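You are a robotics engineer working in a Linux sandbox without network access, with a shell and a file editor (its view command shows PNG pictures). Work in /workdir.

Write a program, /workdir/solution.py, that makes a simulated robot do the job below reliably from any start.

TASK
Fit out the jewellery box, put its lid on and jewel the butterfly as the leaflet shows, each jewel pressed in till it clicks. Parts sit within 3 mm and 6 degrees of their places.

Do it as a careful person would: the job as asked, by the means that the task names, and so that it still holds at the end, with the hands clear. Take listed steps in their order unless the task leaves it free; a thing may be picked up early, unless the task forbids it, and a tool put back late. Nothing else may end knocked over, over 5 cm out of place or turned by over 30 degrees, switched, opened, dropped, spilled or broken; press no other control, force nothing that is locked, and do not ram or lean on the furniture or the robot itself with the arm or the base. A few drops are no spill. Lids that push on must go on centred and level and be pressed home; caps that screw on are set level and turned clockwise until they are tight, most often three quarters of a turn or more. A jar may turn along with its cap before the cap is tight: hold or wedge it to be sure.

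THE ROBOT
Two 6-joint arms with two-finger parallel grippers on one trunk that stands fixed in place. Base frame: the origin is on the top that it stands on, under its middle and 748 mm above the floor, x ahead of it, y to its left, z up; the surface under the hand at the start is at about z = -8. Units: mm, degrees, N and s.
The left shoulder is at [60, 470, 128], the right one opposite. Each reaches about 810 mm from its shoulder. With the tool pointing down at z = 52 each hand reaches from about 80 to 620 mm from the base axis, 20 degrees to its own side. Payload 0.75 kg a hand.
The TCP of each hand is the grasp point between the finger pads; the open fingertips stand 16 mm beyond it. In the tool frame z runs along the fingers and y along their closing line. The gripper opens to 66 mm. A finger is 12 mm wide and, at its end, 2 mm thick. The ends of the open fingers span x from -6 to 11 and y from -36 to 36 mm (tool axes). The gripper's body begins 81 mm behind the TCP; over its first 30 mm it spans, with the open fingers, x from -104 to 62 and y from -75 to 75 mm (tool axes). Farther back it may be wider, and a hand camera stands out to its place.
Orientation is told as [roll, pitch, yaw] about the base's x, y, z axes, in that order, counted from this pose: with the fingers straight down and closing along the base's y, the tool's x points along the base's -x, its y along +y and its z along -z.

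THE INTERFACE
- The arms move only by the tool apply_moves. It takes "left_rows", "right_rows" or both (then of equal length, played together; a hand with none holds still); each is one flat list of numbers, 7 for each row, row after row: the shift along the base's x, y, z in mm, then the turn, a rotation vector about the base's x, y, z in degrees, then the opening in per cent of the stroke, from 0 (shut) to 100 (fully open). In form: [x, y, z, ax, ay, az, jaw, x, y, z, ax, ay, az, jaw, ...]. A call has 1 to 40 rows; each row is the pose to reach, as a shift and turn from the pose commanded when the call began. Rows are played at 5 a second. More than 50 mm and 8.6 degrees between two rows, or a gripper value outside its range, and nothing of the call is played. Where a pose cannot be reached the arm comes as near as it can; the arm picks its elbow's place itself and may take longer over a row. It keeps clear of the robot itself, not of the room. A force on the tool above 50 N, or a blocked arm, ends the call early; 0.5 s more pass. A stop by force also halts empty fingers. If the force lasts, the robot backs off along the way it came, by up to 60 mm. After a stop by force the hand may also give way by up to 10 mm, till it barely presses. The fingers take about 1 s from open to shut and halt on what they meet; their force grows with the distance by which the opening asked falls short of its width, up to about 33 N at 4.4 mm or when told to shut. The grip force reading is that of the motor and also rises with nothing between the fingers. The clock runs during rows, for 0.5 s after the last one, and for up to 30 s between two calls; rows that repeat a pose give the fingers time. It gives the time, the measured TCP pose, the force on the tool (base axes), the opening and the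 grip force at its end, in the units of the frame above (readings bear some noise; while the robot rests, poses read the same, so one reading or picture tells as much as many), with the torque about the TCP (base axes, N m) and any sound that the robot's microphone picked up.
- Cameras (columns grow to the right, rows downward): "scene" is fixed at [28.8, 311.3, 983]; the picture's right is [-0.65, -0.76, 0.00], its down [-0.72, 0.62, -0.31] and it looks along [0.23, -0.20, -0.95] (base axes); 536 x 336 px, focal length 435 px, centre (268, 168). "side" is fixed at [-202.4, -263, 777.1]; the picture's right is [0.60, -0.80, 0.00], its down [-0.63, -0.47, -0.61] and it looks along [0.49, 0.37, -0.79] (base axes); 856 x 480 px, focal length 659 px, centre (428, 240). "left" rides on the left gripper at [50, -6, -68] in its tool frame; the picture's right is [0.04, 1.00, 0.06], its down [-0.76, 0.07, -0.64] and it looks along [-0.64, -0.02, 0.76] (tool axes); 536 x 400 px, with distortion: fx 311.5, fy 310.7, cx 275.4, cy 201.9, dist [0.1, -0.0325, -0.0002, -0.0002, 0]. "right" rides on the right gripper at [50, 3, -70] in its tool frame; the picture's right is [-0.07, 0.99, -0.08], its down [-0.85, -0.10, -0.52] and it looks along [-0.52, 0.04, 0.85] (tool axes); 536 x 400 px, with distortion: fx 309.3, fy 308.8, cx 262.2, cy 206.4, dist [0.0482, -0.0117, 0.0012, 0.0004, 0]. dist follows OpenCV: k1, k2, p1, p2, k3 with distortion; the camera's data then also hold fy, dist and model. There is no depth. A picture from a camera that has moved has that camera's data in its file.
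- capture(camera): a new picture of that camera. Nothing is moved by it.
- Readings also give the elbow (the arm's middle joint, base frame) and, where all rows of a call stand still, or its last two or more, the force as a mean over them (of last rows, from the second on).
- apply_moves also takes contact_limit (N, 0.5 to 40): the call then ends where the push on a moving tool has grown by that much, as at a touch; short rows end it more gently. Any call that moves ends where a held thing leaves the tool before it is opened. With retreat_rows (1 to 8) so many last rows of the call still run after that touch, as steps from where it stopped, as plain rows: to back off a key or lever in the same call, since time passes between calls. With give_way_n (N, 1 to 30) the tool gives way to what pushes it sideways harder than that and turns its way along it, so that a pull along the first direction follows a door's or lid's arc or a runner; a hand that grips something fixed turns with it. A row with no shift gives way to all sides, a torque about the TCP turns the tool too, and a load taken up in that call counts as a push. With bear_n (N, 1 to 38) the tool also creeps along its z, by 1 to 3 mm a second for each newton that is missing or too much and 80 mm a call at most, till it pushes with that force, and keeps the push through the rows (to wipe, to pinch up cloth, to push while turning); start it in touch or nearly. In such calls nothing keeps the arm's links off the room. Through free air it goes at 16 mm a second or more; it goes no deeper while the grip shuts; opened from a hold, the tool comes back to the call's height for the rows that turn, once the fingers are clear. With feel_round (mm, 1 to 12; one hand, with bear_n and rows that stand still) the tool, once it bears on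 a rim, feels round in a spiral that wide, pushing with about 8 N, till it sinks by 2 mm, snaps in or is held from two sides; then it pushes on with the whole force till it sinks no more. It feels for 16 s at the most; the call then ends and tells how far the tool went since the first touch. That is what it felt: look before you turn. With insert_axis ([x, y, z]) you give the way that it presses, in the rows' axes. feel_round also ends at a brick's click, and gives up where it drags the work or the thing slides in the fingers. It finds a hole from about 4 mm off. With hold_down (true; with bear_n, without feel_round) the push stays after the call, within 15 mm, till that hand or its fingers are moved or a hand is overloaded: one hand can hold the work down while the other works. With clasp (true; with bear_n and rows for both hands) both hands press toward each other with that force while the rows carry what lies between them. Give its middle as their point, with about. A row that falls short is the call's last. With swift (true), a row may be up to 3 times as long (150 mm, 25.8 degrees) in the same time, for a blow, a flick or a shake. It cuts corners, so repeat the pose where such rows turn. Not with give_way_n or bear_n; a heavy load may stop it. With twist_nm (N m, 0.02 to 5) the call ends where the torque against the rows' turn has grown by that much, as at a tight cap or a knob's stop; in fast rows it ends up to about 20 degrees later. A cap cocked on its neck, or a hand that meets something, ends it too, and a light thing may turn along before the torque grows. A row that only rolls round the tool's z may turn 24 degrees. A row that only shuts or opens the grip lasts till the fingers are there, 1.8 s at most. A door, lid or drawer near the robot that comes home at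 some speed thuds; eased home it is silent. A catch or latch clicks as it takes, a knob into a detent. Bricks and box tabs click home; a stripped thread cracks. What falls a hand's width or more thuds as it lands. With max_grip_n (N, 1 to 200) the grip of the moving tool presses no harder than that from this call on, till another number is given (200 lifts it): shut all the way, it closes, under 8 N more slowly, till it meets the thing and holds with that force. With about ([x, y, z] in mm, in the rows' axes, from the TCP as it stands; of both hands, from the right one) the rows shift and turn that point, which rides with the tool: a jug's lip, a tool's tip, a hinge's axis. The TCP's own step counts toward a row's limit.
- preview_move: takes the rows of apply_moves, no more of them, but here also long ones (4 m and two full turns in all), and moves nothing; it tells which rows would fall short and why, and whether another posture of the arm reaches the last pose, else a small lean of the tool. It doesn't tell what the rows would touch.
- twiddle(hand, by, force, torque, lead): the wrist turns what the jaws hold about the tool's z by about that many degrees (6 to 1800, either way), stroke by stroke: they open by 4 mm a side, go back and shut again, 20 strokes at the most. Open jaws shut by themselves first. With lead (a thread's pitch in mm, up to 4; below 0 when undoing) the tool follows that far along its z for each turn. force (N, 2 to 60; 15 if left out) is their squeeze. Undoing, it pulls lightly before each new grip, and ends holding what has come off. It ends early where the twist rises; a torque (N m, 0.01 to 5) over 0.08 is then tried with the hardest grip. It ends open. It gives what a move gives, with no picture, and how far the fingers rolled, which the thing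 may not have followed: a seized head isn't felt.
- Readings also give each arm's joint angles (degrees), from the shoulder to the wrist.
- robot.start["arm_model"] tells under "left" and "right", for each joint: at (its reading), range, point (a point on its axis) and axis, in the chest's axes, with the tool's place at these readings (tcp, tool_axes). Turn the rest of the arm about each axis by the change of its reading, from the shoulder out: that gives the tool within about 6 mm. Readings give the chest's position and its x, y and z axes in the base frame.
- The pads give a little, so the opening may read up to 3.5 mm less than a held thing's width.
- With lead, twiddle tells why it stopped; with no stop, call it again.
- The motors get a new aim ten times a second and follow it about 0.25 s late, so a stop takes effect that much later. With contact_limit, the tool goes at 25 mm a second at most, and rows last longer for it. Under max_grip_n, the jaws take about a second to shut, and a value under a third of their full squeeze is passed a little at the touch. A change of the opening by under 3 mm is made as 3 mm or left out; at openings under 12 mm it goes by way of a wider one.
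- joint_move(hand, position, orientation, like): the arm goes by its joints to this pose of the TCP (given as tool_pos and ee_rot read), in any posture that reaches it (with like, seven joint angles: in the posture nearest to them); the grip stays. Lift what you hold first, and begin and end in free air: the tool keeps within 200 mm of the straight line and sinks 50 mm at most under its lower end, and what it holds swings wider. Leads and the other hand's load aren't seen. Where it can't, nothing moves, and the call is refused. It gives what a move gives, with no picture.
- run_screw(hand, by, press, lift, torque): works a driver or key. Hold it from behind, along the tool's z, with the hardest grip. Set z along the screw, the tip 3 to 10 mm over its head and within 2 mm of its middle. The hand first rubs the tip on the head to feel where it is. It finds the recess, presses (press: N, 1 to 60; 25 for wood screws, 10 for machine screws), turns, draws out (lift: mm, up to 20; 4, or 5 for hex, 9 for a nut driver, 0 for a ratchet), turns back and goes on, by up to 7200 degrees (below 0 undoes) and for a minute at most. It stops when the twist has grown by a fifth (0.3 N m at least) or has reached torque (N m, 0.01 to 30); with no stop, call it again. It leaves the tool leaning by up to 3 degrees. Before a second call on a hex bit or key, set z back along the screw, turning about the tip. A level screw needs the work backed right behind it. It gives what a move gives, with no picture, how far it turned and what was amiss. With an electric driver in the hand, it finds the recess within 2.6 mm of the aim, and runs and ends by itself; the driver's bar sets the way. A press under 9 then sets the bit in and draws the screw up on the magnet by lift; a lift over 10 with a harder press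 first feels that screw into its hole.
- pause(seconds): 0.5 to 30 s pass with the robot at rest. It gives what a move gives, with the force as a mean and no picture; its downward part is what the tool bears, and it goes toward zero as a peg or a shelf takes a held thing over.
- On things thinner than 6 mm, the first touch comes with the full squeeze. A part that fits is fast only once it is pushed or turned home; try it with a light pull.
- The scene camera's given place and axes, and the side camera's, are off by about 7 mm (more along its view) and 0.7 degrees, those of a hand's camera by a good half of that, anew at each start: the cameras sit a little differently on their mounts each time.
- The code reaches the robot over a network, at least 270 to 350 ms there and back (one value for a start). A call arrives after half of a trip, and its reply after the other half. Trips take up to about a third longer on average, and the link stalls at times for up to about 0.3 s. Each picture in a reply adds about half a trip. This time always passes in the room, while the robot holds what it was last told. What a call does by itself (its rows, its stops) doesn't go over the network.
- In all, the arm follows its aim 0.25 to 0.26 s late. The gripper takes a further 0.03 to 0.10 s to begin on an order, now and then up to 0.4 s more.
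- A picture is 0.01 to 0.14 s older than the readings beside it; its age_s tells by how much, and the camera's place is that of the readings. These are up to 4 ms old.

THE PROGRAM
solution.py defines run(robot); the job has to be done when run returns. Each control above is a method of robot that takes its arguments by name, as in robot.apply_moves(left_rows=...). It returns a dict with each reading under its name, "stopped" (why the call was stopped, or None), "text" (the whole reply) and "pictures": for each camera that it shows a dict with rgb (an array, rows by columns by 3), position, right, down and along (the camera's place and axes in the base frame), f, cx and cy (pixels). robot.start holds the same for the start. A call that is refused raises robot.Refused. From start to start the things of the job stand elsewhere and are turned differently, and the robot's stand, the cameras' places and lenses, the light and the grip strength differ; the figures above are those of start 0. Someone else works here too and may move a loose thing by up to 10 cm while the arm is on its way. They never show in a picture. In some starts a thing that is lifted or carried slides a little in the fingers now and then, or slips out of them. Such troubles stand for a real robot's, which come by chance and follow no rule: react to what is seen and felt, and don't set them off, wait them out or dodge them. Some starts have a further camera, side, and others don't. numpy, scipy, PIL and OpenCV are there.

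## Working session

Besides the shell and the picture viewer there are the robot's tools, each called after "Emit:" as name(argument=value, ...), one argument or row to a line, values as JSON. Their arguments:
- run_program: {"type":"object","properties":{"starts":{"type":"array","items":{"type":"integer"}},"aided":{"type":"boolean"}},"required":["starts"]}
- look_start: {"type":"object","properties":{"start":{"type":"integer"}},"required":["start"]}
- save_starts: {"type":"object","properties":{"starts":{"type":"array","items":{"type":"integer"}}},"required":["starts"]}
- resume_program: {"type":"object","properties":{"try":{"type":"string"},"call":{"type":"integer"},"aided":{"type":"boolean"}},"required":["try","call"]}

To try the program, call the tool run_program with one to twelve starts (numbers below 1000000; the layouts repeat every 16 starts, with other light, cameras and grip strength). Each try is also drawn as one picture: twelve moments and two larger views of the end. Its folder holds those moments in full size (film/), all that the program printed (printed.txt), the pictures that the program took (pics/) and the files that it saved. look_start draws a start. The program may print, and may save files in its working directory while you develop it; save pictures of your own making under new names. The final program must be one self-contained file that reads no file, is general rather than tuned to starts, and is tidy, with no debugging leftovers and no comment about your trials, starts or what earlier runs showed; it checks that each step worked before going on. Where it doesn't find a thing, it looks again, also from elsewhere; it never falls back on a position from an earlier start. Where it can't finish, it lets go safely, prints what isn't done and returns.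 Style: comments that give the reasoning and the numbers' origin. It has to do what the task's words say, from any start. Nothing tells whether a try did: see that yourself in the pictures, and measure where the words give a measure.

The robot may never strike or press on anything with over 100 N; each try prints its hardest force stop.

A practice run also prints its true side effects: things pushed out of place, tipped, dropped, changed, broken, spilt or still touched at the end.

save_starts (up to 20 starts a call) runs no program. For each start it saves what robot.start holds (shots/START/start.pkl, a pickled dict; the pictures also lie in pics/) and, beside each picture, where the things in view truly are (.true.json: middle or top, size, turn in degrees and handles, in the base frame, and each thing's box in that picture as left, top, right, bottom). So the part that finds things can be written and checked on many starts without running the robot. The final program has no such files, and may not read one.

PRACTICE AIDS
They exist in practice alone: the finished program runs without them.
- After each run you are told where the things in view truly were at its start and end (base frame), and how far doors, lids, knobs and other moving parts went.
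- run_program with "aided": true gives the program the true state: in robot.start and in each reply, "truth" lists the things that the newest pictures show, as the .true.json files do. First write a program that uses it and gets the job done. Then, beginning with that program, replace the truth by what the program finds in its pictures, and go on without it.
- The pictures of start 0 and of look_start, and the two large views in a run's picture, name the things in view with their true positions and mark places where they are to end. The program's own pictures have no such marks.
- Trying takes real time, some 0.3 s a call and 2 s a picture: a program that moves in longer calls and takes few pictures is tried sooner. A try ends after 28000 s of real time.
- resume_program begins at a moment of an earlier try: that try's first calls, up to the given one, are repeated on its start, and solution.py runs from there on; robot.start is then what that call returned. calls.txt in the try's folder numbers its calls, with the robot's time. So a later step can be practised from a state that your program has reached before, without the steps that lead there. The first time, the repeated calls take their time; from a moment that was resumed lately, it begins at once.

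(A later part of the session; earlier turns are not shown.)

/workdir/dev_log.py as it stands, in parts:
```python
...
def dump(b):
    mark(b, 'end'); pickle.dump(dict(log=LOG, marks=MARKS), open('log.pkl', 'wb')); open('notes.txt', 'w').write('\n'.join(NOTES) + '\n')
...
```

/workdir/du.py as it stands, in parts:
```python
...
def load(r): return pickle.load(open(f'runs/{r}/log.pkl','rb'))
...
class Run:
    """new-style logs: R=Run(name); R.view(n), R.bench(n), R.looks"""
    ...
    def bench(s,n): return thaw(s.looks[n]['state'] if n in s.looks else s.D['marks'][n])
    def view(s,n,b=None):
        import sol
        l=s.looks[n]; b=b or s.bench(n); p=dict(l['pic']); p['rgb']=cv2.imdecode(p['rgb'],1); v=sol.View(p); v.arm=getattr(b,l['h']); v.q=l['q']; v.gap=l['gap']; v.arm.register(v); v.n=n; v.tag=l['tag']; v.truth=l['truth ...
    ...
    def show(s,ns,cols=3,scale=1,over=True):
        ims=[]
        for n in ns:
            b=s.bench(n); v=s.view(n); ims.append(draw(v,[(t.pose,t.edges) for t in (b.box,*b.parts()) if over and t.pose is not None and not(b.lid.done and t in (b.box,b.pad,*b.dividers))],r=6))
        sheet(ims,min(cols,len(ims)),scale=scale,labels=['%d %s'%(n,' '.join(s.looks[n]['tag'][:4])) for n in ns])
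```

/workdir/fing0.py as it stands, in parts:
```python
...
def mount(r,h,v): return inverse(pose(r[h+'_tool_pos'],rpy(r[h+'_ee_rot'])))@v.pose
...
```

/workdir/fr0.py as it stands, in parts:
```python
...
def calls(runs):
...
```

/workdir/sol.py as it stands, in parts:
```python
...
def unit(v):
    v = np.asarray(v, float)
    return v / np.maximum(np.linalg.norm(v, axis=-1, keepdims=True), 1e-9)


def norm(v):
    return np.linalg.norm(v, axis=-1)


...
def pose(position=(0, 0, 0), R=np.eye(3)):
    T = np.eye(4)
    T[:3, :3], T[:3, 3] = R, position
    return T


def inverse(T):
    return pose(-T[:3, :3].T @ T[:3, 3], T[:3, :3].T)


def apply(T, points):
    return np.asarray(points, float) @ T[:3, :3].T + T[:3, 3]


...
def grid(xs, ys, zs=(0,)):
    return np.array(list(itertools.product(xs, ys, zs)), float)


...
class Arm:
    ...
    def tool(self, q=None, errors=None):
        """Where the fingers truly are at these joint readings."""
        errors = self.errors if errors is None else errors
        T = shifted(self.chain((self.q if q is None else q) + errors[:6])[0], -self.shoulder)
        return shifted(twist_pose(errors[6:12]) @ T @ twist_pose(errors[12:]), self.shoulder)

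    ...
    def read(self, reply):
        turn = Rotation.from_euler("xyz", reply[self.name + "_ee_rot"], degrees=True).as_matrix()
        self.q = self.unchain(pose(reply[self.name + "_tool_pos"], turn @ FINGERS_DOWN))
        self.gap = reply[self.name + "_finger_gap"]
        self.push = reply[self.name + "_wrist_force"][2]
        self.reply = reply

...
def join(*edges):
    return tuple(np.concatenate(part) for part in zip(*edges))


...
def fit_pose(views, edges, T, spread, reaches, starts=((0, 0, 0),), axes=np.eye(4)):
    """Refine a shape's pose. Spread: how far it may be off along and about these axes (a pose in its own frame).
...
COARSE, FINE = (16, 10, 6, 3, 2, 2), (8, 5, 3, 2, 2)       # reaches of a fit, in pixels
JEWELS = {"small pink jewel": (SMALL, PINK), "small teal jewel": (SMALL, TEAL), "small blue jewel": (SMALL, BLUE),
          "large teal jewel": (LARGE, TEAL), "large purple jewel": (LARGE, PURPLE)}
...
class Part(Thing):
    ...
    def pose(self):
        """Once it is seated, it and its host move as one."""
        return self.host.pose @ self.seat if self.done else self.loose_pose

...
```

View /workdir/v/a.png

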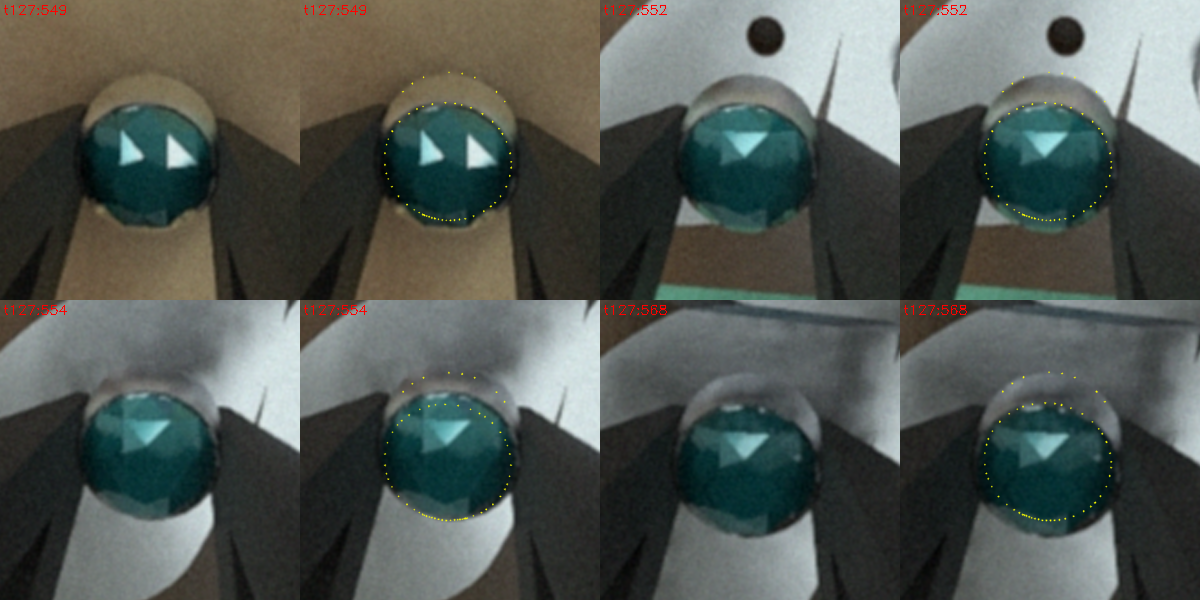

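```bash
cd /workdir && export OMP_NUM_THREADS=1 && sed -n 1,160p runs/025_start127/notes.txt | grep -v "track\|MARK" | cut -c1-170 | sed -n '1,3p;60,125p'; cat > t73.py <<'E'
# free 3-dof fit of held jewels: along-view error per run
from du import *; from sol import *; import sys,glob,os
for d in sorted(glob.glob('runs/025_*')):
    r=os.path.basename(d); R=Run(r); out={'left':[],'right':[]}
    for n,l in R.looks.items():
        if 'pick' not in l['tag'][:1] : continue
        b=R.bench(n); a=getattr(b,l['h']); p=a.load
        if p not in b.jewels or abs(a.grasp.lean)>10: continue
        v=R.view(n,b); v.rgb*=np.float32(a.gains)
        eye=apply(inverse(p.pose),v.pose[:3,3]); z=unit(eye); x=unit(np.cross(Z,z)); A=pose(R=np.c_[x,np.cross(z,x),z])
        f=fit_pose([v],p.edges,p.pose,(2,2,15,.1,.1,.1),COARSE,grid([0],(-1.5,0,1.5),(0,5)),axes=A)
        out[a.name].append((round(f.values[2],1),p.kinds[0][0]+p.kinds[0][6:8],round(f.share,2)))
    for h,o in out.items():
        if o: print(r,h,np.median([x[0] for x in o]),' '.join('%.1f%s'%x[:2] for x in o), np.round(getattr(b,h).mount[:3,3],1))
E
python3 t73.py
```

```text
75 200s adjust True 24
75 200s find_clasp [0. 2. 0. 0. 0. 0. 2. 0. 0. 0. 0. 0. 0. 2. 0. 0. 0.]
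119 329s inspect right True ['ring pad'] [ 366.1 -183.    21.3] y155 t1 TRUE purple ri [ 370 -183   20] y-25 t0 
331 845s inspect left True ['ring pad'] [330.4 173.4  20.6] y104 t0 TRUE purple ri [334 173  18] y-76 t0 off [ 1.9 -1.2  1.5  0.1 -0.  -1.4]
342 866s lower from [-0.1 -0.2  9.2] to [ 0.4  1.8 -4.7] push 10.30
344 869s press push 10.40 off [ 0.  -0.8 -4.5] clicks 0
346 875s push_home ring pad ok
351 885s in_host 0.87/199 [-1.1 -1.   1.6  0.  -0.1  0.3]
351 885s inspect left True ['ring pad'] [330.7 171.   20.4] y106 t0 TRUE purple ri [335 171  18] y-74 t0 off [-1.1 -1.   1.6  0.  -0.1  0.3]
357 896s locate box [302.4 164.   -6.6] y106 t0 TRUE walnut je [306 164  18] y106 t0
357 896s in_host 0.97/204 [-0.5 -0.2  1.2 -0.1 -0.1  0.3]
357 896s in_host 1.00/119 [-0.3  0.2  0.6 -0.1 -0.  -0.1]
357 896s in_host 1.00/136 [-0.8  0.7  0.6 -0.1 -0.1 -0. ]
357 896s ===== 4 lid
361 904s inspect left True ['lid'] [263.1 461.2   9.9] y-2 t0 TRUE butterfly [268 462  11] y-2 t0 
361 904s plan left lean 0 at [0. 0. 4.] cost 1.30 open 25 direct 0.0s
370 929s lower from [ 0.5 -0.7  0.2] to [ 0.5 -0.7  0.2] push 6.00
372 931s check_hold gap 13.20 0.80/90 [ 0.1  0.1  0.2 -0.1 -0.4  0.1]  slid [-0.5  0.1  0.2] [-0.1 -0.5  0.1] TRUE butterfly [268 462  11] y-2 t0
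375 941s check_hold gap 13.20 0.79/89 [-0.  -0.1  0.  -0.1 -0.  -0.1]  slid [-0.5  0.   0.2] [-0.2 -0.6  0. ] TRUE butterfly [304 166 107] y106 t1
377 944s check_hold gap 13.20 0.81/91 [ 0. -0.  0. -0. -0. -0.]  slid [-0.5  0.   0.2] [-0.2 -0.6 -0. ] TRUE butterfly [306 164  71] y106 t0
384 956s lower from [0.3 0.  8.3] to [ 0.3  0.5 -0.6] push 18.70
390 965s press push 29.40 off [-0.6  0.3 -0.5] clicks 0
397 978s inspect left True ['lid'] [301.9 163.2  54. ] y106 t0 TRUE butterfly [306 163  55] y106 t0 off [-0.6  0.7  0.2 -0.  -0.   0.2]
415 1013s take_stock board [283.5 -92.7  -5.9] y-93 t0 [199  39]1 [ 203 -173]1 [213  -4]1 [253 -48]2 [251 -91]2 [269  35]1 [ 207 -131]1 [209 -89]2 [ 249 -135]1 [ 247 -178
415 1013s ===== 5 small pink jewel
420 1036s inspect left True ['small pin'] [269.5  34.4   4. ] y-0 t0 TRUE small pin [273  35   3] y-41 t0 
420 1036s plan left lean 0 at [ 0.   0.  -1.7] cost 0.00 open 28.00 direct 0.7s
429 1058s lower from [ 0.6 -0.4  0.2] to [ 0.6 -0.4  0.2] push 5.10
431 1059s check_hold gap 16.20 0.45/9 [-0.4 -0.1 -0.  -0.  -0.   0. ] UNSEEN slid [-1.3  0.  -0.9] [0.  0.1 0. ] TRUE small pin [273  35   3] y-41 t0
435 1074s check_hold gap 16.20 1.00/20 [ 0.8 -0.   0.1 -0.  -0.3 -0. ]  slid [-0.5 -0.  -0.9] [-0.  -0.2 -0. ] TRUE small pin [279 187 110] y155 t0
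437 1078s check_hold gap 16.20 0.95/19 [-0.   0.   0.1  0.  -0.1 -0. ]  slid [-0.6  0.  -0.7] [ 0.  -0.4 -0. ] TRUE small pin [279 188  72] y155 t0
443 1088s lower from [-0.4 -0.3  8.7] to [0.7 0.5 1.5] push 18.20
449 1097s heard: snap
451 1100s press push 38.90 off [-0.4  0.   0.2] clicks 1
458 1113s in_host 0.96/74 [ 0.3 -0.2 -0.4  0.   0.  -0. ]
458 1113s inspect left True ['small pin'] [274.4 186.9  57.8] y106 t0 TRUE small pin [278 186  57] y155 t0 off [ 0.3 -0.2 -0.4  0.   0.  -0. ]
458 1113s ===== 6 small pink jewel
463 1127s inspect right True ['small pin'] [ 250.2 -133.4    9.2] y0 t0 TRUE small pin [ 254 -133    8] y37 t0 
463 1127s plan right lean 0 at [ 0.   0.  -1.7] cost 8.04 open 28.00 VIA TABLE 2.3s
471 1147s lower from [-0.  -0.4  1. ] to [-0.  -0.4  1. ] push 4.30
473 1149s check_hold gap 15.70 1.00/22 [ 0.2 -0.1  0.  -0.1 -0.2  0. ]  slid [ 0.2 -0.1  1. ] [-0.1 -0.3  0. ] TRUE small pin [ 254 -133    8] y36 t0
476 1157s check_hold gap 15.70 0.86/19 [ 0.   0.1 -0.4  0.   0.1  0. ]  slid [0.3 0.  0.5] [-0.  -0.2  0. ] TRUE small pin [134 -45  27] y-18 t0
481 1167s lower from [ 0.8 -0.3  5.8] to [-0.5 -2.5  1.9] push 18.40
489 1190s inspect left True ['small pin'] [130.4 -43.7   4.3] y-0 t0 TRUE small pin [134 -44   3] y-18 t0 
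489 1190s plan left lean 0 at [ 0.   0.  -1.7] cost 0.72 open 28.00 direct 0.7s
497 1210s lower from [0.2 0.3 0.6] to [0.2 0.3 0.6] push 4.20
499 1212s check_hold gap 16.20 0.86/19 [ 0.7  0.1  0.  -0.   0.1 -0. ]  slid [ 0.3  0.1 -0.1] [-0.   0.1 -0. ] TRUE small pin [133 -44   3] y-18 t0
502 1220s check_hold gap 16.20 0.96/22 [ 0.  -0.   0.5  0.  -0.2 -0. ]  slid [0.3 0.  0.4] [ 0.  -0.1 -0. ] TRUE small pin [294 129 111] y-122 t0
504 1224s check_hold gap 16.20 0.96/22 [-0.  -0.   0.1  0.  -0.1 -0. ]  slid [0.3 0.  0.5] [ 0.  -0.2 -0. ] TRUE small pin [295 129  74] y-122 t0
514 1245s lower from [0.1 0.1 9.9] to [-0.5 -0.6  0.1] push 16.00
517 1250s heard: snap
519 1252s press push 27.90 off [ 0.  -0.2 -1. ] clicks 1
526 1267s in_host 0.97/75 [-0.5  0.2 -0.8 -0.  -0.   0. ]
526 1267s inspect left True ['small pin'] [291.4 127.7  57.7] y106 t0 TRUE small pin [295 129  57] y-122 t0 off [-0.5  0.2 -0.8 -0.  -0.   0. ]
526 1267s ===== 7 small teal jewel
025_start112 left 1.2 1.5spi 0.7spi -24.5ste 5.3ste 0.9sbl -1.2sbl 8.5lte 2.5lte 2.6lpu -2.1lpu [ 46.1  -2.2 -65.5]
025_start112 right -0.35 -0.6spi -0.3ste -0.4ste 2.9lpu [ 49.9   5.  -71.3]
025_start116 left 2.15 3.3spi 3.3spi -8.7ste -8.2ste 2.8sbl 3.4sbl -15.0lte -12.0lte 2.4lpu 1.9lpu [ 42.3   2.5 -68.8]
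025_start120 left 3.2 -3.3spi -0.2spi 2.9ste 5.7ste 4.3sbl 10.0lte 3.2lte 7.9lpu -2.2lpu [ 48.6  -4.2 -67.8]
025_start120 right 1.8499999999999999 2.8ste 3.0sbl 0.4sbl 0.9lpu [ 43.2   8.1 -71.4]
025_start121 left 0.6 0.6spi -4.0spi 0.4ste 0.6ste -1.3sbl -3.4sbl 2.5lte 2.6lte 2.7lpu 2.2lpu [ 59.3  -2.3 -72.3]
025_start121 right -1.0 -3.4sbl 1.4lpu [ 50.1   4.6 -69.8]
025_start125 left -1.7 -0.3spi 0.6spi -5.0ste -9.4ste -5.3sbl 1.9sbl -0.3lte -9.9lte -3.1lpu 0.9lpu [ 38.4   0.8 -63.3]
025_start125 right -8.55 2.3spi -18.8ste 1.7sbl -20.7lte [ 48.9   3.6 -74.6]
025_start127 left -5.0 -8.5spi 3.7spi -5.0ste [ 46.4   2.1 -65.8]
025_start127 right -3.2 -3.2spi [ 49.5   3.7 -67.8]
025_start130 left 3.1 2.1spi 3.0spi -23.3ste 7.3ste 0.1sbl 5.1sbl 8.4lte 5.7lte 3.2lpu 1.8lpu [ 45.   -1.6 -66. ]
025_start130 right 2.1 -2.8spi 2.1ste 3.0lte [ 55.6  -2.9 -75.1]
025_start142 left 3.1 -2.7spi 0.3spi 9.6ste 5.9ste [ 59.   -3.4 -76.7]
025_start74 left -0.6 -0.6spi [ 49.5  -1.8 -72.6]
025_start87 left 0.8 -1.6spi -7.0spi -12.5ste 2.4ste 2.0sbl 0.9sbl -1.4lte 8.5lte 0.7lpu 7.4lpu [ 43.5  -6.6 -68.2]
025_start87 right 3.6999999999999997 3.3ste 2.9ste 4.1sbl 7.3lte [ 48.2   8.  -66. ]
025_start91 left 1.25 4.1spi -4.6spi -37.1ste -16.6ste -0.7sbl 1.9sbl 7.2lte 1.5lte 1.0lpu 3.8lpu [ 53.4   2.3 -76.4]
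025_start91 right 1.4 3.3sbl -0.5lpu [ 39.7  -2.4 -68. ]
025_start94 left -2.4 1.2spi 0.7spi -18.4ste -7.0ste 1.6sbl -10.4sbl -8.3lte 0.3lte -0.2lpu -4.6lpu [ 41.3   1.1 -70.2]
025_start94 right -20.1 -20.1sbl [ 46.9  -1.2 -72.7]
```

```bash
cd /workdir && awk '/===== 8/,0' runs/025_start142/notes.txt | cut -c1-190 | head -40; cat st3.py; sed -n 1,60p src/40_shapes.py
```

```text
501 1176s ===== 8 small teal jewel
505 1187s inspect left True ['small tea'] [198.5 -53.2  12.2] y0 t0 TRUE small tea [196 -54  12] y-147 t0 
505 1187s plan left lean 0 at [ 0.   0.  -1.7] cost 13.19 open 28.00 direct 1.9s
509 1198s track jewel 3 True 0.90/44 [-1.  -0.2 -0.9  0.   0.  -0. ]
511 1201s track jewel 1 True 0.90/52 [ 0.1 -0.   0.   0.  -0.   0. ]
513 1207s lower from [ 1.7 -0.1  0. ] to [ 1.7 -0.1  0. ] push 4.40
515 1208s check_hold gap 16.30 0.85/17 [-0.2  0.1 -0.  -0.   0.1 -0. ]  slid [-1.2  0.1 -0.1] [-0. -0. -0.] TRUE small tea [195 -55  12] y-148 t0
518 1220s check_hold gap 16.30 0.95/19 [ 0.  -0.1  0.2 -0.   0.   0. ]  slid [-1.2  0.1  0.1] [-0. -0. -0.] TRUE small tea [258 256 121] y8 t0
518 1220s track lid 3 True 1.00/89 [-0.2 -0.   0.2 -0.   0.  -0.1]
520 1224s check_hold gap 16.30 0.85/17 [ 0.   0.   0.1 -0.   0.2  0. ]  slid [-1.1  0.1  0.2] [-0.   0.1  0. ] TRUE small tea [258 259  80] y8 t0
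520 1224s track lid 1 True 1.00/62 [-0.  -0.1 -0.2 -0.   0.   0. ]
529 1242s lower from [ 0.3 -0.2  9.6] to [2.6 2.5 3. ] push 19.30
538 1255s press push 40.70 off [ 3.   3.4 -2.2] clicks 0
545 1268s track lid 3 True 1.00/277 [-1.2  0.6 -0.3  0.   0.   0.2]
545 1268s in_host 1.00/277 [-1.2  0.6 -0.3  0.   0.   0.2]
545 1268s inspect left True ['small tea'] [267.  256.4  65.2] y-20 t47 TRUE small tea [267 254  65] y75 t43 off [14.3 -1.9  3.3 -1.8 46.6  4.3]
545 1268s TROUBLE no hand can get at the jewel
552 1282s track lid 4 True 1.00/538 [ 0.3  0.4  0.3 -0.   0.   0. ]
552 1282s locate lid [273.4 239.8  57.8] y-85 t0 TRUE butterfly [273 237  59] y-85 t0
556 1289s track lid 3 True 1.00/309 [-0.1 -0.2 -0.  -0.   0.   0. ]
556 1289s in_host 1.00/309 [-0.1 -0.2 -0.  -0.   0.   0. ]
556 1289s inspect left True ['small tea'] [267.6 256.4  65.5] y-20 t45 TRUE small tea [267 254  65] y75 t43 off [14.7 -1.6  3.2 -1.7 45.1  4.3]
556 1289s TROUBLE no hand can get at the jewel
563 1302s track lid 4 True 1.00/534 [ 0.   0.   0.3 -0.   0.   0. ]
563 1302s locate lid [273.1 239.5  57.8] y-85 t0 TRUE butterfly [273 237  59] y-85 t0
567 1309s track lid 3 True 1.00/310 [ 0.1  0.2 -0.2 -0.   0.   0.1]
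567 1309s in_host 1.00/310 [ 0.1  0.2 -0.2 -0.   0.   0.1]
567 1309s inspect left True ['small tea'] [267.5 256.5  65.3] y-20 t46 TRUE small tea [267 254  65] y75 t43 off [14.7 -1.6  3.2 -1.3 45.6  4.1]
567 1309s TROUBLE no hand can get at the jewel
574 1321s track lid 4 True 1.00/528 [-0.2  0.1  0.4 -0.   0.  -0. ]
574 1321s locate lid [273.1 239.5  57.9] y-85 t0 TRUE butterfly [273 237  59] y-85 t0
578 1329s track lid 3 True 1.00/312 [ 0.7  0.4 -0.3 -0.  -0.   0.1]
578 1329s in_host 1.00/312 [ 0.7  0.4 -0.3 -0.  -0.   0.1]
578 1329s inspect left True ['small tea'] [268.  256.5  65.8] y-40 t45 TRUE small tea [267 254  65] y75 t43 off [ 14.7   2.1   3.8 -11.6  43.5   4.4]
578 1329s TROUBLE no hand can get at the jewel
585 1341s track lid 4 True 1.00/533 [ 0.1  0.2  0.3 -0.   0.   0.1]
585 1341s locate lid [273.2 239.9  57.8] y-85 t0 TRUE butterfly [273 237  59] y-85 t0
589 1348s track lid 3 True 1.00/309 [ 0.  -0.5  0.  -0.   0.   0. ]
589 1348s in_host 1.00/309 [ 0.  -0.5  0.  -0.   0.   0. ]
589 1348s inspect left True ['small tea'] [267.4 256.5  65.1] y-0 t45 TRUE small tea [267 254  65] y75 t43 off [13.7 -5.2  2.8  9.8 44.4  3.6]
# true motion of the load in the fingers between successive looks (from truth, 1 mm resolution)
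from du import *; from sol import *; import sys,glob,os
np.set_printoptions(precision=1)
for d in sorted(glob.glob('runs/%s*'%sys.argv[1])):
    r=os.path.basename(d); R=Run(r); prev=None
    for n in sorted(R.calls):
        l=R.calls[n]
        if l['kind']!='look':
            if 'lower' in l['tag'] or 'jaws' in l['tag'] or l['tag'][:2]==['glide','seat']: prev=None
            if l['r']['stopped'] and 'left the tool' in l['r']['stopped']: print(r,n,'LEFT TOOL',l['tag'][:3])
            continue
        b=R.bench(n); a=getattr(b,l['h'])
        if not a.load: prev=None; continue
        T=[t for t in l['truth'] or [] if t['name'].endswith(a.load.name)]
        if not T: continue
        t=min(T,key=lambda t:norm(t['centre']-a.load.pose[:3,3])); e=t['centre']-(a.tool()@inverse(a.grasp.pose))[:3,3]
        if norm(e)>25: continue
        e=np.r_[e,t['tilt']-tilt(a.tool()@inverse(a.grasp.pose))]
        if prev is not None and (abs(e[2]-prev[2])>2.4 or abs(e[3]-prev[3])>4 or norm(e[:2]-prev[:2])>5): print(r,n,a.load.name,l['tag'][:2],e-prev)
        prev=e

# ---------------------------------------------------------------------------------------------
# The kit. Its sizes are measured from rectified hand-camera pictures of the parts.
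# ---------------------------------------------------------------------------------------------

# Box: origin under its middle, x along it, the clasp toward -y. Pairs of ribs form 5 mm slots.
BOX_X, BOX_Y, BOX_TOP, WALL, FLOOR, SLOT_X = 90.0, 65.0, 50.0, 9.0, 10.0, 28.7
INNER_X, INNER_Y = BOX_X - WALL, BOX_Y - WALL
BOX_BLOCKS = [((-BOX_X, -BOX_Y, 0), (BOX_X, -INNER_Y, BOX_TOP)), ((-BOX_X, INNER_Y, 0), (BOX_X, BOX_Y, BOX_TOP)),
              ((-BOX_X, -BOX_Y, 0), (-INNER_X, BOX_Y, BOX_TOP)), ((INNER_X, -BOX_Y, 0), (BOX_X, BOX_Y, BOX_TOP)),
              ((-BOX_X, -BOX_Y, 0), (BOX_X, BOX_Y, FLOOR))]

# Lid: origin in the middle of the wings' face, the head toward +y. The body is its handle.
LID_HOLES = np.array([(side * x, y, 0) for x, y in ((30, 20), (26, -16), (58, 10), (62, 38), (50, -34))
                      for side in (1, -1)], float)
HOLE_RADIUS = 3.55
LID_FACE, LID_ON_BOX = 16.5, 60.5        # the face's height when the lid lies on the table, and on the box
HANDLE_BLOCK = ((-9, -36, 0), (9, 30, 23))
# A right wing: a point inside it, and the outline's distance from there at every 10 degrees.
WINGS = [((46, 26), [36.7, 38.3, 40.7, 44.0, 47.2, 45.6, 40.0, 35.3, 31.9, 29.5, 27.7, 26.5,
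                     25.8, 25.5, 25.9, 26.9, 28.4, 30.4, 33.0, 36.0, 38.2, 41.5, 40.6, 35.8,
                     31.2, 28.9, 27.8, 27.6, 28.4, 30.1, 32.8, 35.0, 36.0, 35.7, 35.5, 35.9]),
         ((39, -27), [31.9, 30.7, 29.7, 28.1, 26.5, 24.8, 23.6, 23.1, 23.1, 23.7, 25.0, 27.2,
                      31.7, 36.1, 37.7, 33.4, 30.8, 29.4, 26.7, 24.5, 22.7, 21.7, 21.1, 21.2,
                      21.7, 22.9, 24.5, 26.5, 29.0, 31.6, 34.6, 36.4, 36.4, 35.9, 35.1, 33.6])]

# Board on which the parts come: origin under its middle; it has loose holes for the jewels' pegs.
BOARD_X, BOARD_Y, BOARD_TOP = 102.0, 92.0, 11.0
BOARD_HOLES = grid((-84, -42, 0, 42, 84), (-72, -30), (BOARD_TOP,))

# Outline of the +y finger as its camera sees it (tool frame, jaws shut): back, tip, inner edge.
FINGER = np.array([(17.8, 25.5, -37.8), (7.0, 1.5, 16.1), (6.9, 0.1, 16.1), (-2.9, 0, 15.85), (-24.7, 6.1, -44.1)])
FINGER_COLOUR = np.array([1.04, 1.0, 0.91])      # red, green and blue, as an average camera sees it
MIRROR_X, MIRROR_Y = np.array([-1, 1, 1]), np.array([1, -1, 1])


def with_mirror_image(edges, mirror):
    return join(edges, (edges[0] * mirror, -edges[1] * mirror, edges[2]))


def finger_edges(gap):
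    return with_mirror_image(line_edges(FINGER + Y * gap / 2, -BRIGHTER, 1.5), MIRROR_Y)


def box_edges(eye):
    # The box's edges are rounded off, so they show a little inside its true size. The rim is seen against the
    # box's own darker side where that shows, else against the mat.
    points, directions, _ = rectangle_edges(BOX_X - 0.15, BOX_Y - 0.15, BOX_TOP)
    outward = np.cross(directions, Z)
    side_shows = ((eye - points) * outward).sum(1) > 0
    edges = [(points - 0.4 * outward * side_shows[:, None], directions, np.where(side_shows, BRIGHTER, REDDER)),
             rectangle_edges(INNER_X + 0.2, INNER_Y + 0.2, BOX_TOP),
             rectangle_edges(INNER_X + 0.2, INNER_Y + 0.2, FLOOR + 0.3, BRIGHTER),
             rectangle_edges(BOX_X - 0.4, BOX_Y - 0.4, 1.8, REDDER, 8)]
    edges += [line_edges([corner, corner + Z * BOX_TOP])
              for corner in grid((-1, 1), (-1, 1)) * (BOX_X - 0.4, BOX_Y - 0.4, 0)]
    return unhidden(join(*edges), eye, [(np.add(low, 0.6), np.add(high, -0.6)) for low, high in BOX_BLOCKS])


def wing_edges():
```

```bash
cd /workdir && export OMP_NUM_THREADS=1 && cat traj.py; python3 traj.py 025_start142 520 541; cat > t74.py <<'E'
from du import *; from sol import *
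R=Run('025_start142'); R.show([518,520,543,545],cols=2,scale=1.3)
E
python3 t74.py; for r in 023 024 025; do python3 st3.py $r 2>&1 | grep -i "jewel\|LEFT"; done
```

```text
from du import *; from sol import *; import sys
np.set_printoptions(precision=1)
R=Run(sys.argv[1]); a,z=map(int,sys.argv[2:4]); b=None
for n in range(a,z+1):
    l=R.calls[n]
    if l['kind']=='look':
        b=R.bench(n); arm=b.working; p=arm.load or getattr(b,'pad'); t=[t for t in l['truth'] or [] if p.name in t['name'] or 'box' in t['name']]
        print(n,'look',[(x['centre'],x['yaw'],x['tilt']) for x in t][:2]); continue
    if b is None: continue
    arm.read(l['r']); T=arm.tool()
    if arm.load:
        p.pose=T@arm.hold; S=p.host.pose@p.seat; S=min(p.alike(S),key=lambda S:norm(pose_twist(inverse(S)@p.pose)[3:])); o=pose_twist(inverse(S)@p.pose); F=np.array(l['r'][arm.name+'_wrist_force'])@S[:3,:3]
    else: o=apply(T,TIP); F=np.array(l['r'][arm.name+'_wrist_force'])
    print(n,l['tag'][0][:3],l['tag'][1][:4],o,'F',F,'rows',len(l['args'].get(arm.name+'_rows',[]))//7)
520 look [([274.0, 238.0, 22.0], -85.0, 0), ([209.0, 71.0, 12.0], -63.0, 0)]
521 gli seat [-0.1 -1.7 11.2 -0.2 -0.2  0.2] F [-1.6 -1.4  4.9] rows 5
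522 set seat [ 0.9 -0.8  9.2 -0.1 -0.2 -0. ] F [-2.5 -0.7  4.8] rows 9
523 set seat [ 0.2 -0.6 10.1  0.1 -0.4 -0. ] F [-0.8 -0.8  5.2] rows 9
524 set seat [-0.3  0.4  8.5  0.2 -0.2  0.3] F [2.2 3.2 0.9] rows 9
525 gli seat [-0.4  0.2  9.5  0.  -0.1  0.3] F [-7.1 -5.1 -1.7] rows 2
526 gli lowe [-0.4 -1.   6.3 -0.2 -0.1  0.1] F [-1.4 -1.   4.4] rows 3
527 gli lowe [-0.8 -1.   4.1 -0.2 -0.1  0.1] F [-1.3 -0.9  5.4] rows 3
528 gli lowe [-1.4 -1.6  2.9 -0.4  0.2  0.1] F [0.2 0.7 8.9] rows 4
529 gli lowe [-2.6 -2.4  2.9 -0.7  0.6  0.1] F [ 0.9  0.9 19.3] rows 5
530 bea pres [-2.6 -2.5  2.9 -0.7  0.6 -0. ] F [-0.   0.8 13.7] rows 3
531 bea pres [-2.6 -2.5  2.9 -0.7  0.6 -0.1] F [-1.   0.6 14.3] rows 3
532 bea pres [-2.6 -2.5  2.8 -0.7  0.6 -0.1] F [ 3.3  1.8 18.6] rows 3
533 bea pres [-2.6 -2.5  2.8 -0.7  0.6 -0.2] F [ 1.7  2.6 23.9] rows 3
534 bea pres [-2.6 -2.5  2.7 -0.7  0.6 -0.2] F [ 3.5  3.2 27.3] rows 3
535 bea pres [-2.3 -2.8  0.4 -0.5  0.3 -0.2] F [-1.4 -0.5 29.1] rows 3
536 bea pres [-2.  -2.5 -1.4 -0.5  0.2 -0.2] F [-3.2 -2.6 37. ] rows 3
537 bea pres [-2.2 -2.8 -2.5 -0.5  0.3 -0.3] F [-3.3 -1.8 40.7] rows 3
538 bea pres [-3.  -3.4 -2.3 -0.7  0.5 -0.3] F [-0.7 -0.4  7.2] rows 3
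539 jaw let_ [-2.7 -3.7 -2.8 -0.6  0.4 -0.2] F [3.9 2.5 2.2] rows 2
540 gli let_ [-3.3 -5.2 43.1 -0.7  0.4 -0.2] F [ 0.9 -0.3 -8.4] rows 10
541 jaw look [-3.8 -5.  43.4 -0.9  0.3 -0.2] F [-1.9 -2.3 -4.8] rows 2
023_start57 791 jewel ['aim', 'seat'] [ 1.4 -1.  -3.8 -0.1]
023_start75 666 jewel ['aim', 'seat'] [ 5.4 -3.2  0.6 -0.1]
023_start75 792 jewel ['aim', 'seat'] [ 1.4 -0.4 -2.9 -0.1]
023_start81 563 jewel ['set_down', 'carry'] [-1.9 -0.6 -0.2  4.2]
023_start81 921 jewel ['aim', 'seat'] [ 2.8  4.2  1.  -0.4]
023_start81 995 jewel ['set_down', 'carry'] [-0.   1.1  0.6  7.1]
024_start102 831 jewel ['set_down', 'carry'] [-2.1 -0.1  0.7  5.5]
024_start106 539 jewel ['set_down', 'carry'] [-0.9 -1.5  0.2 10.1]
024_start74 716 jewel ['set_down', 'carry'] [-0.1  0.2 -0.2  5.4]
024_start94 1234 jewel ['set_down', 'carry'] [-0.8  0.5  0.4  5.2]
025_start121 472 jewel ['aim', 'seat'] [ 2.3 -1.  -1.   5.5]
025_start127 585 jewel ['set_down', 'recover'] [-3.9 -1.3 -5.  14.6]
025_start91 405 jewel ['aim', 'seat'] [ 5.4 -1.5  1.2  0.2]
025_start94 512 jewel ['set_down', 'carry'] [-5.6  1.1 -1.8  0.5]
```

View /workdir/v/a.png

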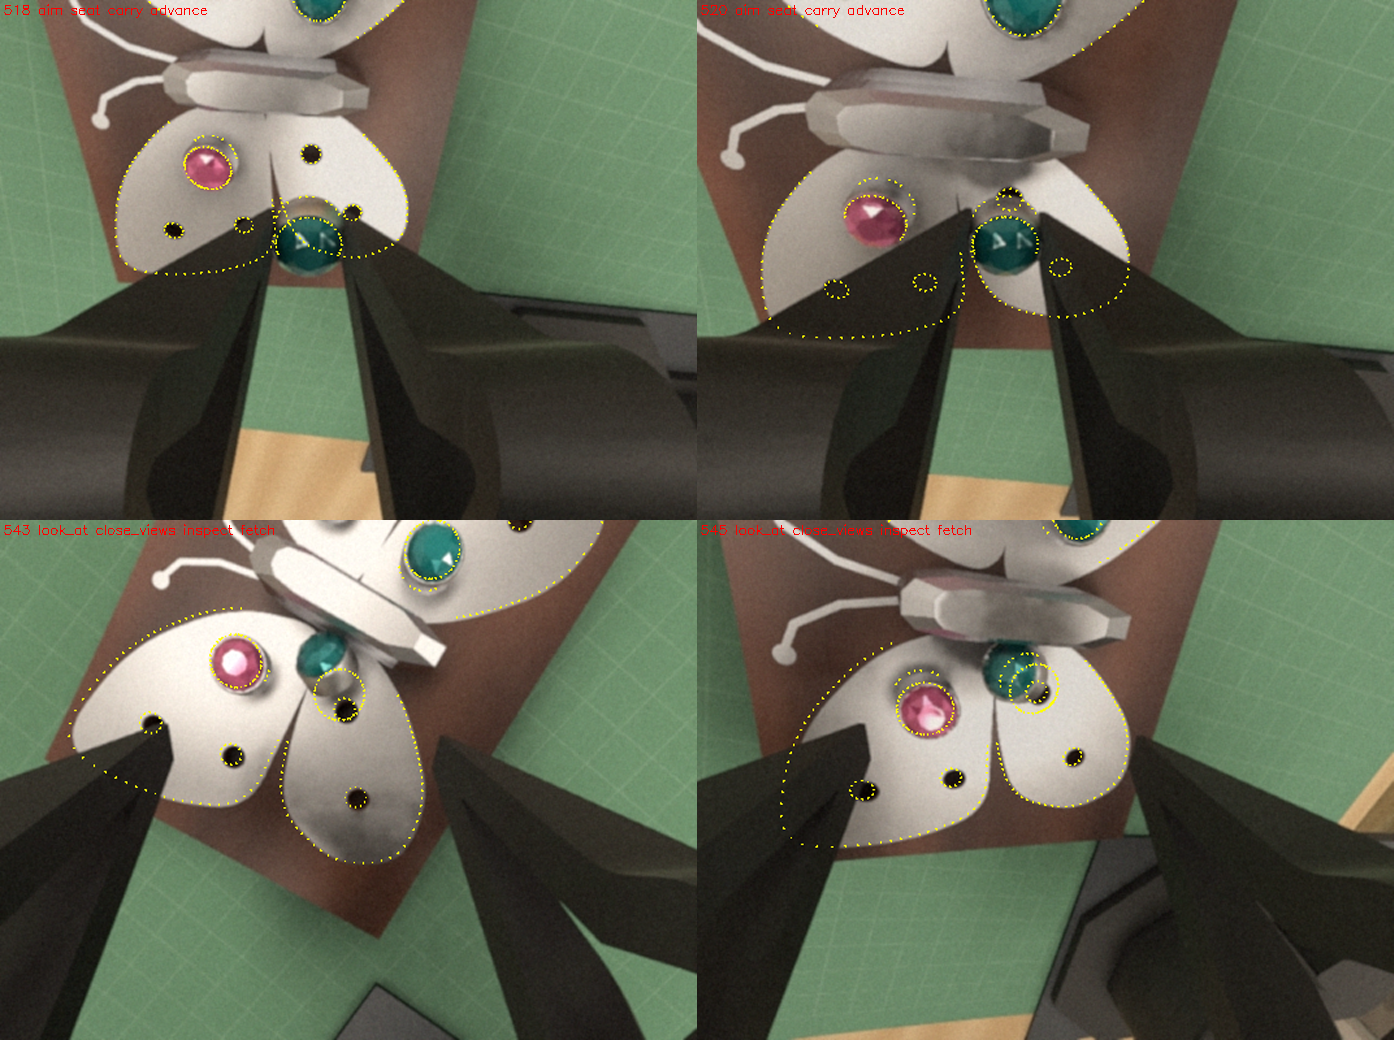

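```bash
cd /workdir && export OMP_NUM_THREADS=1 && cat > t75.py <<'E'
# per jewel seating: kinematic hold, fitted hold, offset from the hole in tool axes along the way; keeps in-hand views
from du import *; from sol import *; import sys,glob,os
out=[]
for d in sorted(glob.glob('runs/02[2-9]_*')):
    r=os.path.basename(d); R=Run(r); cur=None
    for n in sorted(R.calls):
        l=R.calls[n]; tag=l['tag']
        if l['kind']=='look':
            if tag[0] in('pick','aim'):
                b=R.bench(n); a=getattr(b,l['h']); p=a.load
                if p is None or p not in b.jewels: cur=None; continue
                v=R.view(n,b); v.rgb=np.uint8((v.rgb*getattr(a,'gains',1)).clip(0,255)); v.arm=None; v.truth=None
                if tag[0]=='pick': cur=dict(r=r,n=n,kind=p.kinds[0],h=a.name,kin=a.hold.copy(),grasp=a.grasp.pose,lean=a.grasp.lean,views=[],path=[],click=None,holds=[],mount=a.mount)
                if cur is not None and not cur['path']: cur['views'].append((v,a.tool())); cur['holds'].append(a.hold.copy())
                elif cur is not None: out.append(cur); cur=None
            continue
        if cur is None or 'seat' not in tag: continue
        if tag[0]=='glide' and tag[1] in('lower',) or tag[0]=='bear' or tag[:2]==['glide','seat']:
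            a.read(l['r']); cur['path'].append((n,tag[1],a.tool(),a.push))
            if 'snap' in l['r']['text']: cur['click']=n
        if tag[:2]==['jaws','let_go']:
            m=min(k for k in R.looks if k>n); b2=R.bench(m); a2=getattr(b2,a.name)
            cur['hold']=a2.hold; cur['seat']=b2.lid.pose@p.seat; out.append(cur); cur=None
pickle.dump(out,open('seat.pkl','wb')); print(len(out))
E
time python3 t75.py; cat > t76.py <<'E'
from du import *; from sol import *
S=[s for s in pickle.load(open('seat.pkl','rb')) if 'seat' in s]
np.set_printoptions(precision=2)
rows=[]
for s in S:
    P=s['path']; last=P[-1][2]; low=[p for p in P if p[1]=='lower'][-1][2]
    f=lambda T:(inverse(T)@s['seat'])[:3,3]
    s['true']=f(last); s['low']=f(low)
for kind in JEWELS:
    Q=[s for s in S if s['kind']==kind and s['click']]
    for name in ('kin','hold'):
        E=np.array([s[name][:3,3]-s['true'] for s in Q]); E2=np.array([s[name][:3,3]-s['low'] for s in Q])
        print(kind,len(Q),name,'end',E.mean(0),E.std(0),' lower',E2.mean(0),E2.std(0))
print('unclicked')
for s in S:
    if not s['click']: print(s['r'],s['n'],s['kind'],s['hold'][:3,3]-s['low'],s['hold'][:3,3]-s['true'])
print('large')
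for s in S:
    if s['click'] and (norm((s['hold'][:3,3]-s['low'])[:2])>2.3 or not -2.6<(s['hold'][:3,3]-s['low'])[2]<2.5): print(s['r'],s['n'],s['kind'],s['hold'][:3,3]-s['low'],s['hold'][:3,3]-s['true'],s['hold'][:3,3]-s['kin'][:3,3])
E
python3 t76.py | cut -c1-150 | head -90
```

```text
405
small pink jewel 85 kin end [-0.08 -0.05 -0.  ] [0.61 0.37 0.91]  lower [-0.09 -0.06 -0.13] [0.65 0.4  1.  ]
small pink jewel 85 hold end [ 0.11 -0.05 -0.2 ] [0.56 0.41 1.06]  lower [ 0.1  -0.05 -0.33] [0.6  0.43 1.12]
small teal jewel 70 kin end [-0.45 -0.07  1.34] [0.6  0.38 0.97]  lower [-0.35 -0.03  0.97] [0.53 0.34 1.3 ]
small teal jewel 70 hold end [-0.46 -0.03  1.32] [0.59 0.41 1.09]  lower [-0.36  0.01  0.95] [0.5  0.34 1.41]
small blue jewel 71 kin end [-0.06 -0.08  0.35] [0.61 0.45 1.08]  lower [-0.05 -0.04  0.26] [0.6  0.42 1.2 ]
small blue jewel 71 hold end [-0.02 -0.07  0.45] [0.55 0.44 1.13]  lower [-0.01 -0.03  0.36] [0.53 0.42 1.23]
large teal jewel 67 kin end [-0.4   0.02  1.12] [0.55 0.27 1.15]  lower [-0.41  0.07  0.81] [0.58 0.36 1.38]
large teal jewel 67 hold end [-0.19  0.05  0.71] [0.52 0.28 1.33]  lower [-0.2  0.1  0.4] [0.52 0.36 1.53]
large purple jewel 68 kin end [-0.33 -0.13  0.58] [0.63 0.47 1.07]  lower [-0.3  -0.1   0.44] [0.57 0.38 1.23]
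large purple jewel 68 hold end [-0.12 -0.09  0.6 ] [0.51 0.48 1.02]  lower [-0.09 -0.07  0.46] [0.46 0.38 1.13]
unclicked
022_start57 655 small teal jewel [-0.68 -0.13  2.49] [-0.74 -0.05  2.27]
022_start60 572 small teal jewel [ 0.75 -1.41 -3.06] [-2.15  0.35  3.6 ]
022_start60 769 large teal jewel [ 2.33 -0.13 -2.97] [ 2.06 -0.11  2.8 ]
023_start75 855 large purple jewel [-0.26  0.75  0.45] [-0.41  0.6   0.27]
023_start81 585 small pink jewel [-0.68  0.34 -1.14] [-0.7   0.33 -1.06]
023_start81 683 small teal jewel [0.54 1.15 0.82] [0.57 1.2  0.79]
023_start81 1059 large purple jewel [-0.25 -1.1   1.69] [-0.19 -1.14  1.58]
024_start102 994 large purple jewel [ 1.7  -1.33  0.3 ] [ 1.35 -0.94  0.66]
024_start106 1016 large purple jewel [0.85 0.22 0.06] [ 0.55 -0.    0.03]
025_start116 627 large teal jewel [-0.5   0.09  1.76] [-0.48  0.07  1.77]
025_start116 708 large purple jewel [ 1.15  0.04 -3.02] [ 1.15  0.04 -3.05]
025_start130 576 small teal jewel [-0.2   0.23  0.99] [-0.08  0.18  1.03]
025_start130 858 small blue jewel [-0.68  0.31 -0.  ] [-0.54  0.36  0.07]
025_start130 919 large teal jewel [-0.45  0.14  1.65] [-0.14 -0.14  1.65]
025_start130 988 large teal jewel [-1.    0.36  0.06] [-0.77  0.39  0.04]
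025_start142 515 small teal jewel [ 2.66 -2.49 -2.96] [ 2.95 -3.41  2.26]
large
022_start50 899 large purple jewel [ 0.19 -0.06 -3.39] [-1.08 -1.76  1.22] [ 1.21 -0.11  0.47]
022_start57 728 small blue jewel [ 0.3   0.46 -3.35] [-0.16 -1.25  1.09] [ 0.18 -0.13  0.4 ]
022_start57 846 large teal jewel [-1.02 -0.08  3.64] [-0.96 -0.    3.54] [0. 0. 0.]
022_start57 949 large purple jewel [-0.38  0.02  2.8 ] [-0.43  0.11  2.7 ] [-0.19  0.09 -0.56]
022_start63 525 small teal jewel [ 0.08 -0.47 -3.29] [-1.65  0.21  1.25] [-0.36  0.24  0.01]
022_start67 735 large teal jewel [ 0.48  0.5  -3.18] [-0.62 -0.27  1.94] [-0.71 -0.01 -0.44]
022_start75 1278 small teal jewel [-0.88  0.1   2.6 ] [-0.39  0.22  2.58] [-0.33 -0.02 -0.02]
022_start75 1321 small teal jewel [-0.32  0.61  2.94] [-0.84  0.36  2.71] [-0.35  0.06  0.23]
022_start75 1437 small blue jewel [-0.4   0.24  2.89] [-0.48 -0.05  2.78] [-0.39  0.31  0.09]
022_start75 1475 large teal jewel [-0.66 -0.1   2.64] [-0.64  0.13  2.41] [-0.38 -0.05  0.13]
022_start75 1514 large teal jewel [ 0.  -0.5  2.6] [-0.81  0.03  1.95] [0.35 0.09 0.31]
023_start57 683 large teal jewel [-0.36  1.04 -2.98] [-0.16 -0.52  2.04] [-0.29  0.09 -0.91]
023_start75 558 small teal jewel [-0.27  0.5   3.1 ] [-0.34  0.51  2.89] [-0.56  0.2  -0.01]
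023_start78 480 small teal jewel [-0.91 -0.08  2.61] [-0.91 -0.08  2.61] [-0.12  0.12 -0.16]
023_start78 518 small teal jewel [ 0.01 -0.58 -3.14] [-2.18  0.52  1.89] [-0.18  0.21 -0.6 ]
023_start78 560 small blue jewel [-0.94 -0.06  2.8 ] [-0.94 -0.04  2.8 ] [-0.01  0.09 -0.22]
023_start78 807 large purple jewel [-0.44  0.05  2.79] [-0.44  0.06  2.69] [-0.18  0.12  3.07]
023_start81 745 small teal jewel [-1.   -0.4   2.98] [-1.   -0.4   3.08] [ 0.    0.1  -0.33]
023_start82 564 small teal jewel [-1.11  0.43  2.67] [-1.12  0.44  2.78] [-0.58  0.3   0.11]
023_start83 445 small teal jewel [-0.8  -0.15  2.65] [-0.93 -0.14  2.65] [-0.    0.    0.15]
023_start83 484 small teal jewel [-1.3 -0.4  2.8] [-1.43 -0.23  2.73] [-0.73 -0.04  0.46]
023_start86 735 large teal jewel [-1.12  0.56  2.84] [-1.14  0.57  2.83] [-1.54 -0.07 -0.82]
024_start102 930 large teal jewel [-0.8   0.48  2.58] [-0.65  0.36  2.58] [0. 0. 0.]
024_start90 418 small pink jewel [ 0.65  0.43 -2.84] [ 0.66  0.05 -1.73] [ 0.54 -0.08 -0.78]
025_start116 514 small teal jewel [-1.08 -0.11  3.25] [-1.18 -0.11  3.15] [0. 0. 0.]
025_start116 591 small blue jewel [-1.06  0.05  2.58] [-1.09 -0.04  2.48] [0. 0. 0.]
025_start121 469 small pink jewel [-2.25 -1.32 -0.3 ] [-2.26 -1.17 -0.53] [0. 0. 0.]
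025_start142 476 small teal jewel [-1.37  0.05  3.08] [-1.39  0.02  3.08] [-0.13  0.1   0.91]
025_start87 600 small pink jewel [ 0.61  0.5  -2.7 ] [ 0.61  0.5  -2.7 ] [ 0.66 -0.01 -1.24]
025_start94 587 small pink jewel [ 0.72  0.12 -3.27] [ 0.75  0.09 -3.27] [ 0.54  0.03 -1.29]
025_start94 818 large teal jewel [ 0.59  0.05 -2.75] [ 0.59  0.05 -2.75] [ 1.02  0.25 -2.05]
025_start94 855 large teal jewel [ 0.82 -0.3  -2.6 ] [ 0.88 -0.23 -2.7 ] [ 0.96 -0.17 -1.28]
real	0m17.057s
user	0m15.161s
sys	0m1.584s
```

```bash
cd /workdir && export OMP_NUM_THREADS=1 && cat > t77.py <<'E'
from du import *; from sol import *; import re
S=[s for s in pickle.load(open('seat.pkl','rb')) if 'seat' in s and s['click']]
np.set_printoptions(precision=2)
N={}
for s in S:
    L=N.get(s['r']) or N.setdefault(s['r'],open('runs/%s/notes.txt'%s['r']).read().split('\n'))
    val=lambda l:np.array(re.findall(r'\[(.*?)\]',l)[0].split(),float)
    tr=[val(l) for l in L if ' track jewel' in l and int(l.split()[0])<s['n']][-2:]
    tl=[val(l) for l in L if ' track lid' in l and s['n']<int(l.split()[0])<s['click']]
    s['dz']=sum(t[2] for t in tr); s['dl']=sum(t[2] for t in tl)
    s['e']=s['kin'][:3,3]-(inverse(s['path'][-1][2])@s['seat'])[:3,3]
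for kind in list(JEWELS)+[None]:
    Q=[s for s in S if kind in (s['kind'],None)]
    e=np.array([s['e'][2] for s in Q]); ex=np.array([s['e'][0] for s in Q]); dz=np.array([s['dz'] for s in Q]); dl=np.array([s['dl'] for s in Q])
    print(kind,'dz %.2f %.2f'%(dz.mean(),dz.std()),'dl %.2f %.2f'%(dl.mean(),dl.std()),' | '.join('%.2f %.2f x %.2f %.2f'%((e+k*dz).mean(),(e+k*dz).std(),(ex-.45*k*dz).mean(),(ex-.45*k*dz).std()) for k in (0,.5,.75,1)), np.percentile(e+dz,[0,2,98,100]))
import collections
G=collections.defaultdict(list)
for s in S: G[s['r']].append(s['e'][2]+s['dz'])
print(np.std([np.mean(g) for g in G.values()]),np.mean([np.std(g) for g in G.values()]))
E
python3 t77.py; grep -n "BEZEL, \|PEG_END =" src/40_shapes.py | head -3
```

```text
small pink jewel dz 0.59 0.46 dl 0.04 0.28 -0.00 0.91 x -0.08 0.61 | 0.30 0.80 x -0.21 0.60 | 0.44 0.76 x -0.28 0.59 | 0.59 0.74 x -0.34 0.59 [-1.45 -0.77  2.35  3.42]
small teal jewel dz -0.38 0.52 dl 0.12 0.23 1.34 0.97 x -0.45 0.60 | 1.15 0.82 x -0.36 0.55 | 1.06 0.76 x -0.32 0.53 | 0.97 0.73 x -0.28 0.52 [-0.64 -0.32  2.5   2.78]
small blue jewel dz 0.20 0.48 dl 0.01 0.23 0.35 1.08 x -0.06 0.61 | 0.45 0.98 x -0.10 0.60 | 0.50 0.95 x -0.13 0.61 | 0.55 0.94 x -0.15 0.61 [-1.87 -1.33  2.57  3.61]
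large teal jewel dz -0.31 0.66 dl -0.12 0.20 1.12 1.15 x -0.40 0.55 | 0.96 0.96 x -0.33 0.54 | 0.88 0.89 x -0.30 0.54 | 0.80 0.85 x -0.26 0.56 [-0.39 -0.3   3.36  3.54]
large purple jewel dz -0.02 0.66 dl 0.10 0.29 0.58 1.07 x -0.33 0.63 | 0.57 0.92 x -0.32 0.61 | 0.57 0.89 x -0.32 0.61 | 0.56 0.88 x -0.32 0.62 [-2.5  -2.14  2.09  2.46]
None dz 0.04 0.67 dl 0.03 0.26 0.65 1.15 x -0.25 0.63 | 0.67 0.95 x -0.26 0.59 | 0.68 0.88 x -0.27 0.58 | 0.69 0.85 x -0.27 0.59 [-2.5  -1.05  2.58  3.61]
0.4881503761316872 0.4905976169266815
92:BEZEL, PEG_RADIUS, PEG_END = 4.5, 3.0, 10.5
134:    girdle = circle_edges(Z * BEZEL, radius, 48, colour)
```

```bash
cd /workdir && export OMP_NUM_THREADS=1 && cat > t78.py <<'E'
from du import *; from sol import *; import glob,os
np.set_printoptions(precision=2)
rows=[]
for d in sorted(glob.glob('runs/02[3-9]_*')):
    r=os.path.basename(d); R=Run(r)
    for s in [s for s in pickle.load(open('seatl.pkl','rb')) if s['r']==r] if os.path.exists('seatl.pkl') else []:
        n0=[p[0] for p in s['path'] if p[1]=='lower'][0]; b=R.bench(s['n']); a=getattr(b,s['h']); o=[]
        for n in (n0-2,n0-1,n0,n0+1):
            a.read(R.calls[n]['r']); o.append(((a.tool()@s['hold'])-s['seat'])[:3,3])
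        rows.append(o)
if not rows:
    S=[s for s in pickle.load(open('seat.pkl','rb')) if 'seat' in s]
    for s in S: del s['views']
    pickle.dump(S,open('seatl.pkl','wb')); exit()
O=np.array(rows); up=O[:,1,2]-O[:,0,2]
for name,m in (('up',up>0.25),('still',abs(up)<=0.25),('down',up<-0.25)):
    print(name,m.sum(),'z',O[m,:,2].mean(0),'lat mean',norm(O[m,:,:2]).mean(0),'p95',np.percentile(norm(O[m,:,:2]),95,axis=0))
E
python3 t78.py; python3 t78.py
```

```text
up 25 z [8.98 9.71 6.68 4.  ] lat mean [0.45 0.59 0.77 0.63] p95 [0.78 1.07 1.52 1.34]
still 112 z [9.66 9.64 7.04 4.  ] lat mean [0.42 0.51 0.58 0.49] p95 [0.68 1.07 1.23 0.96]
down 154 z [9.94 8.8  5.98 3.05] lat mean [0.42 0.68 0.61 0.51] p95 [0.66 1.45 1.31 1.01]
```

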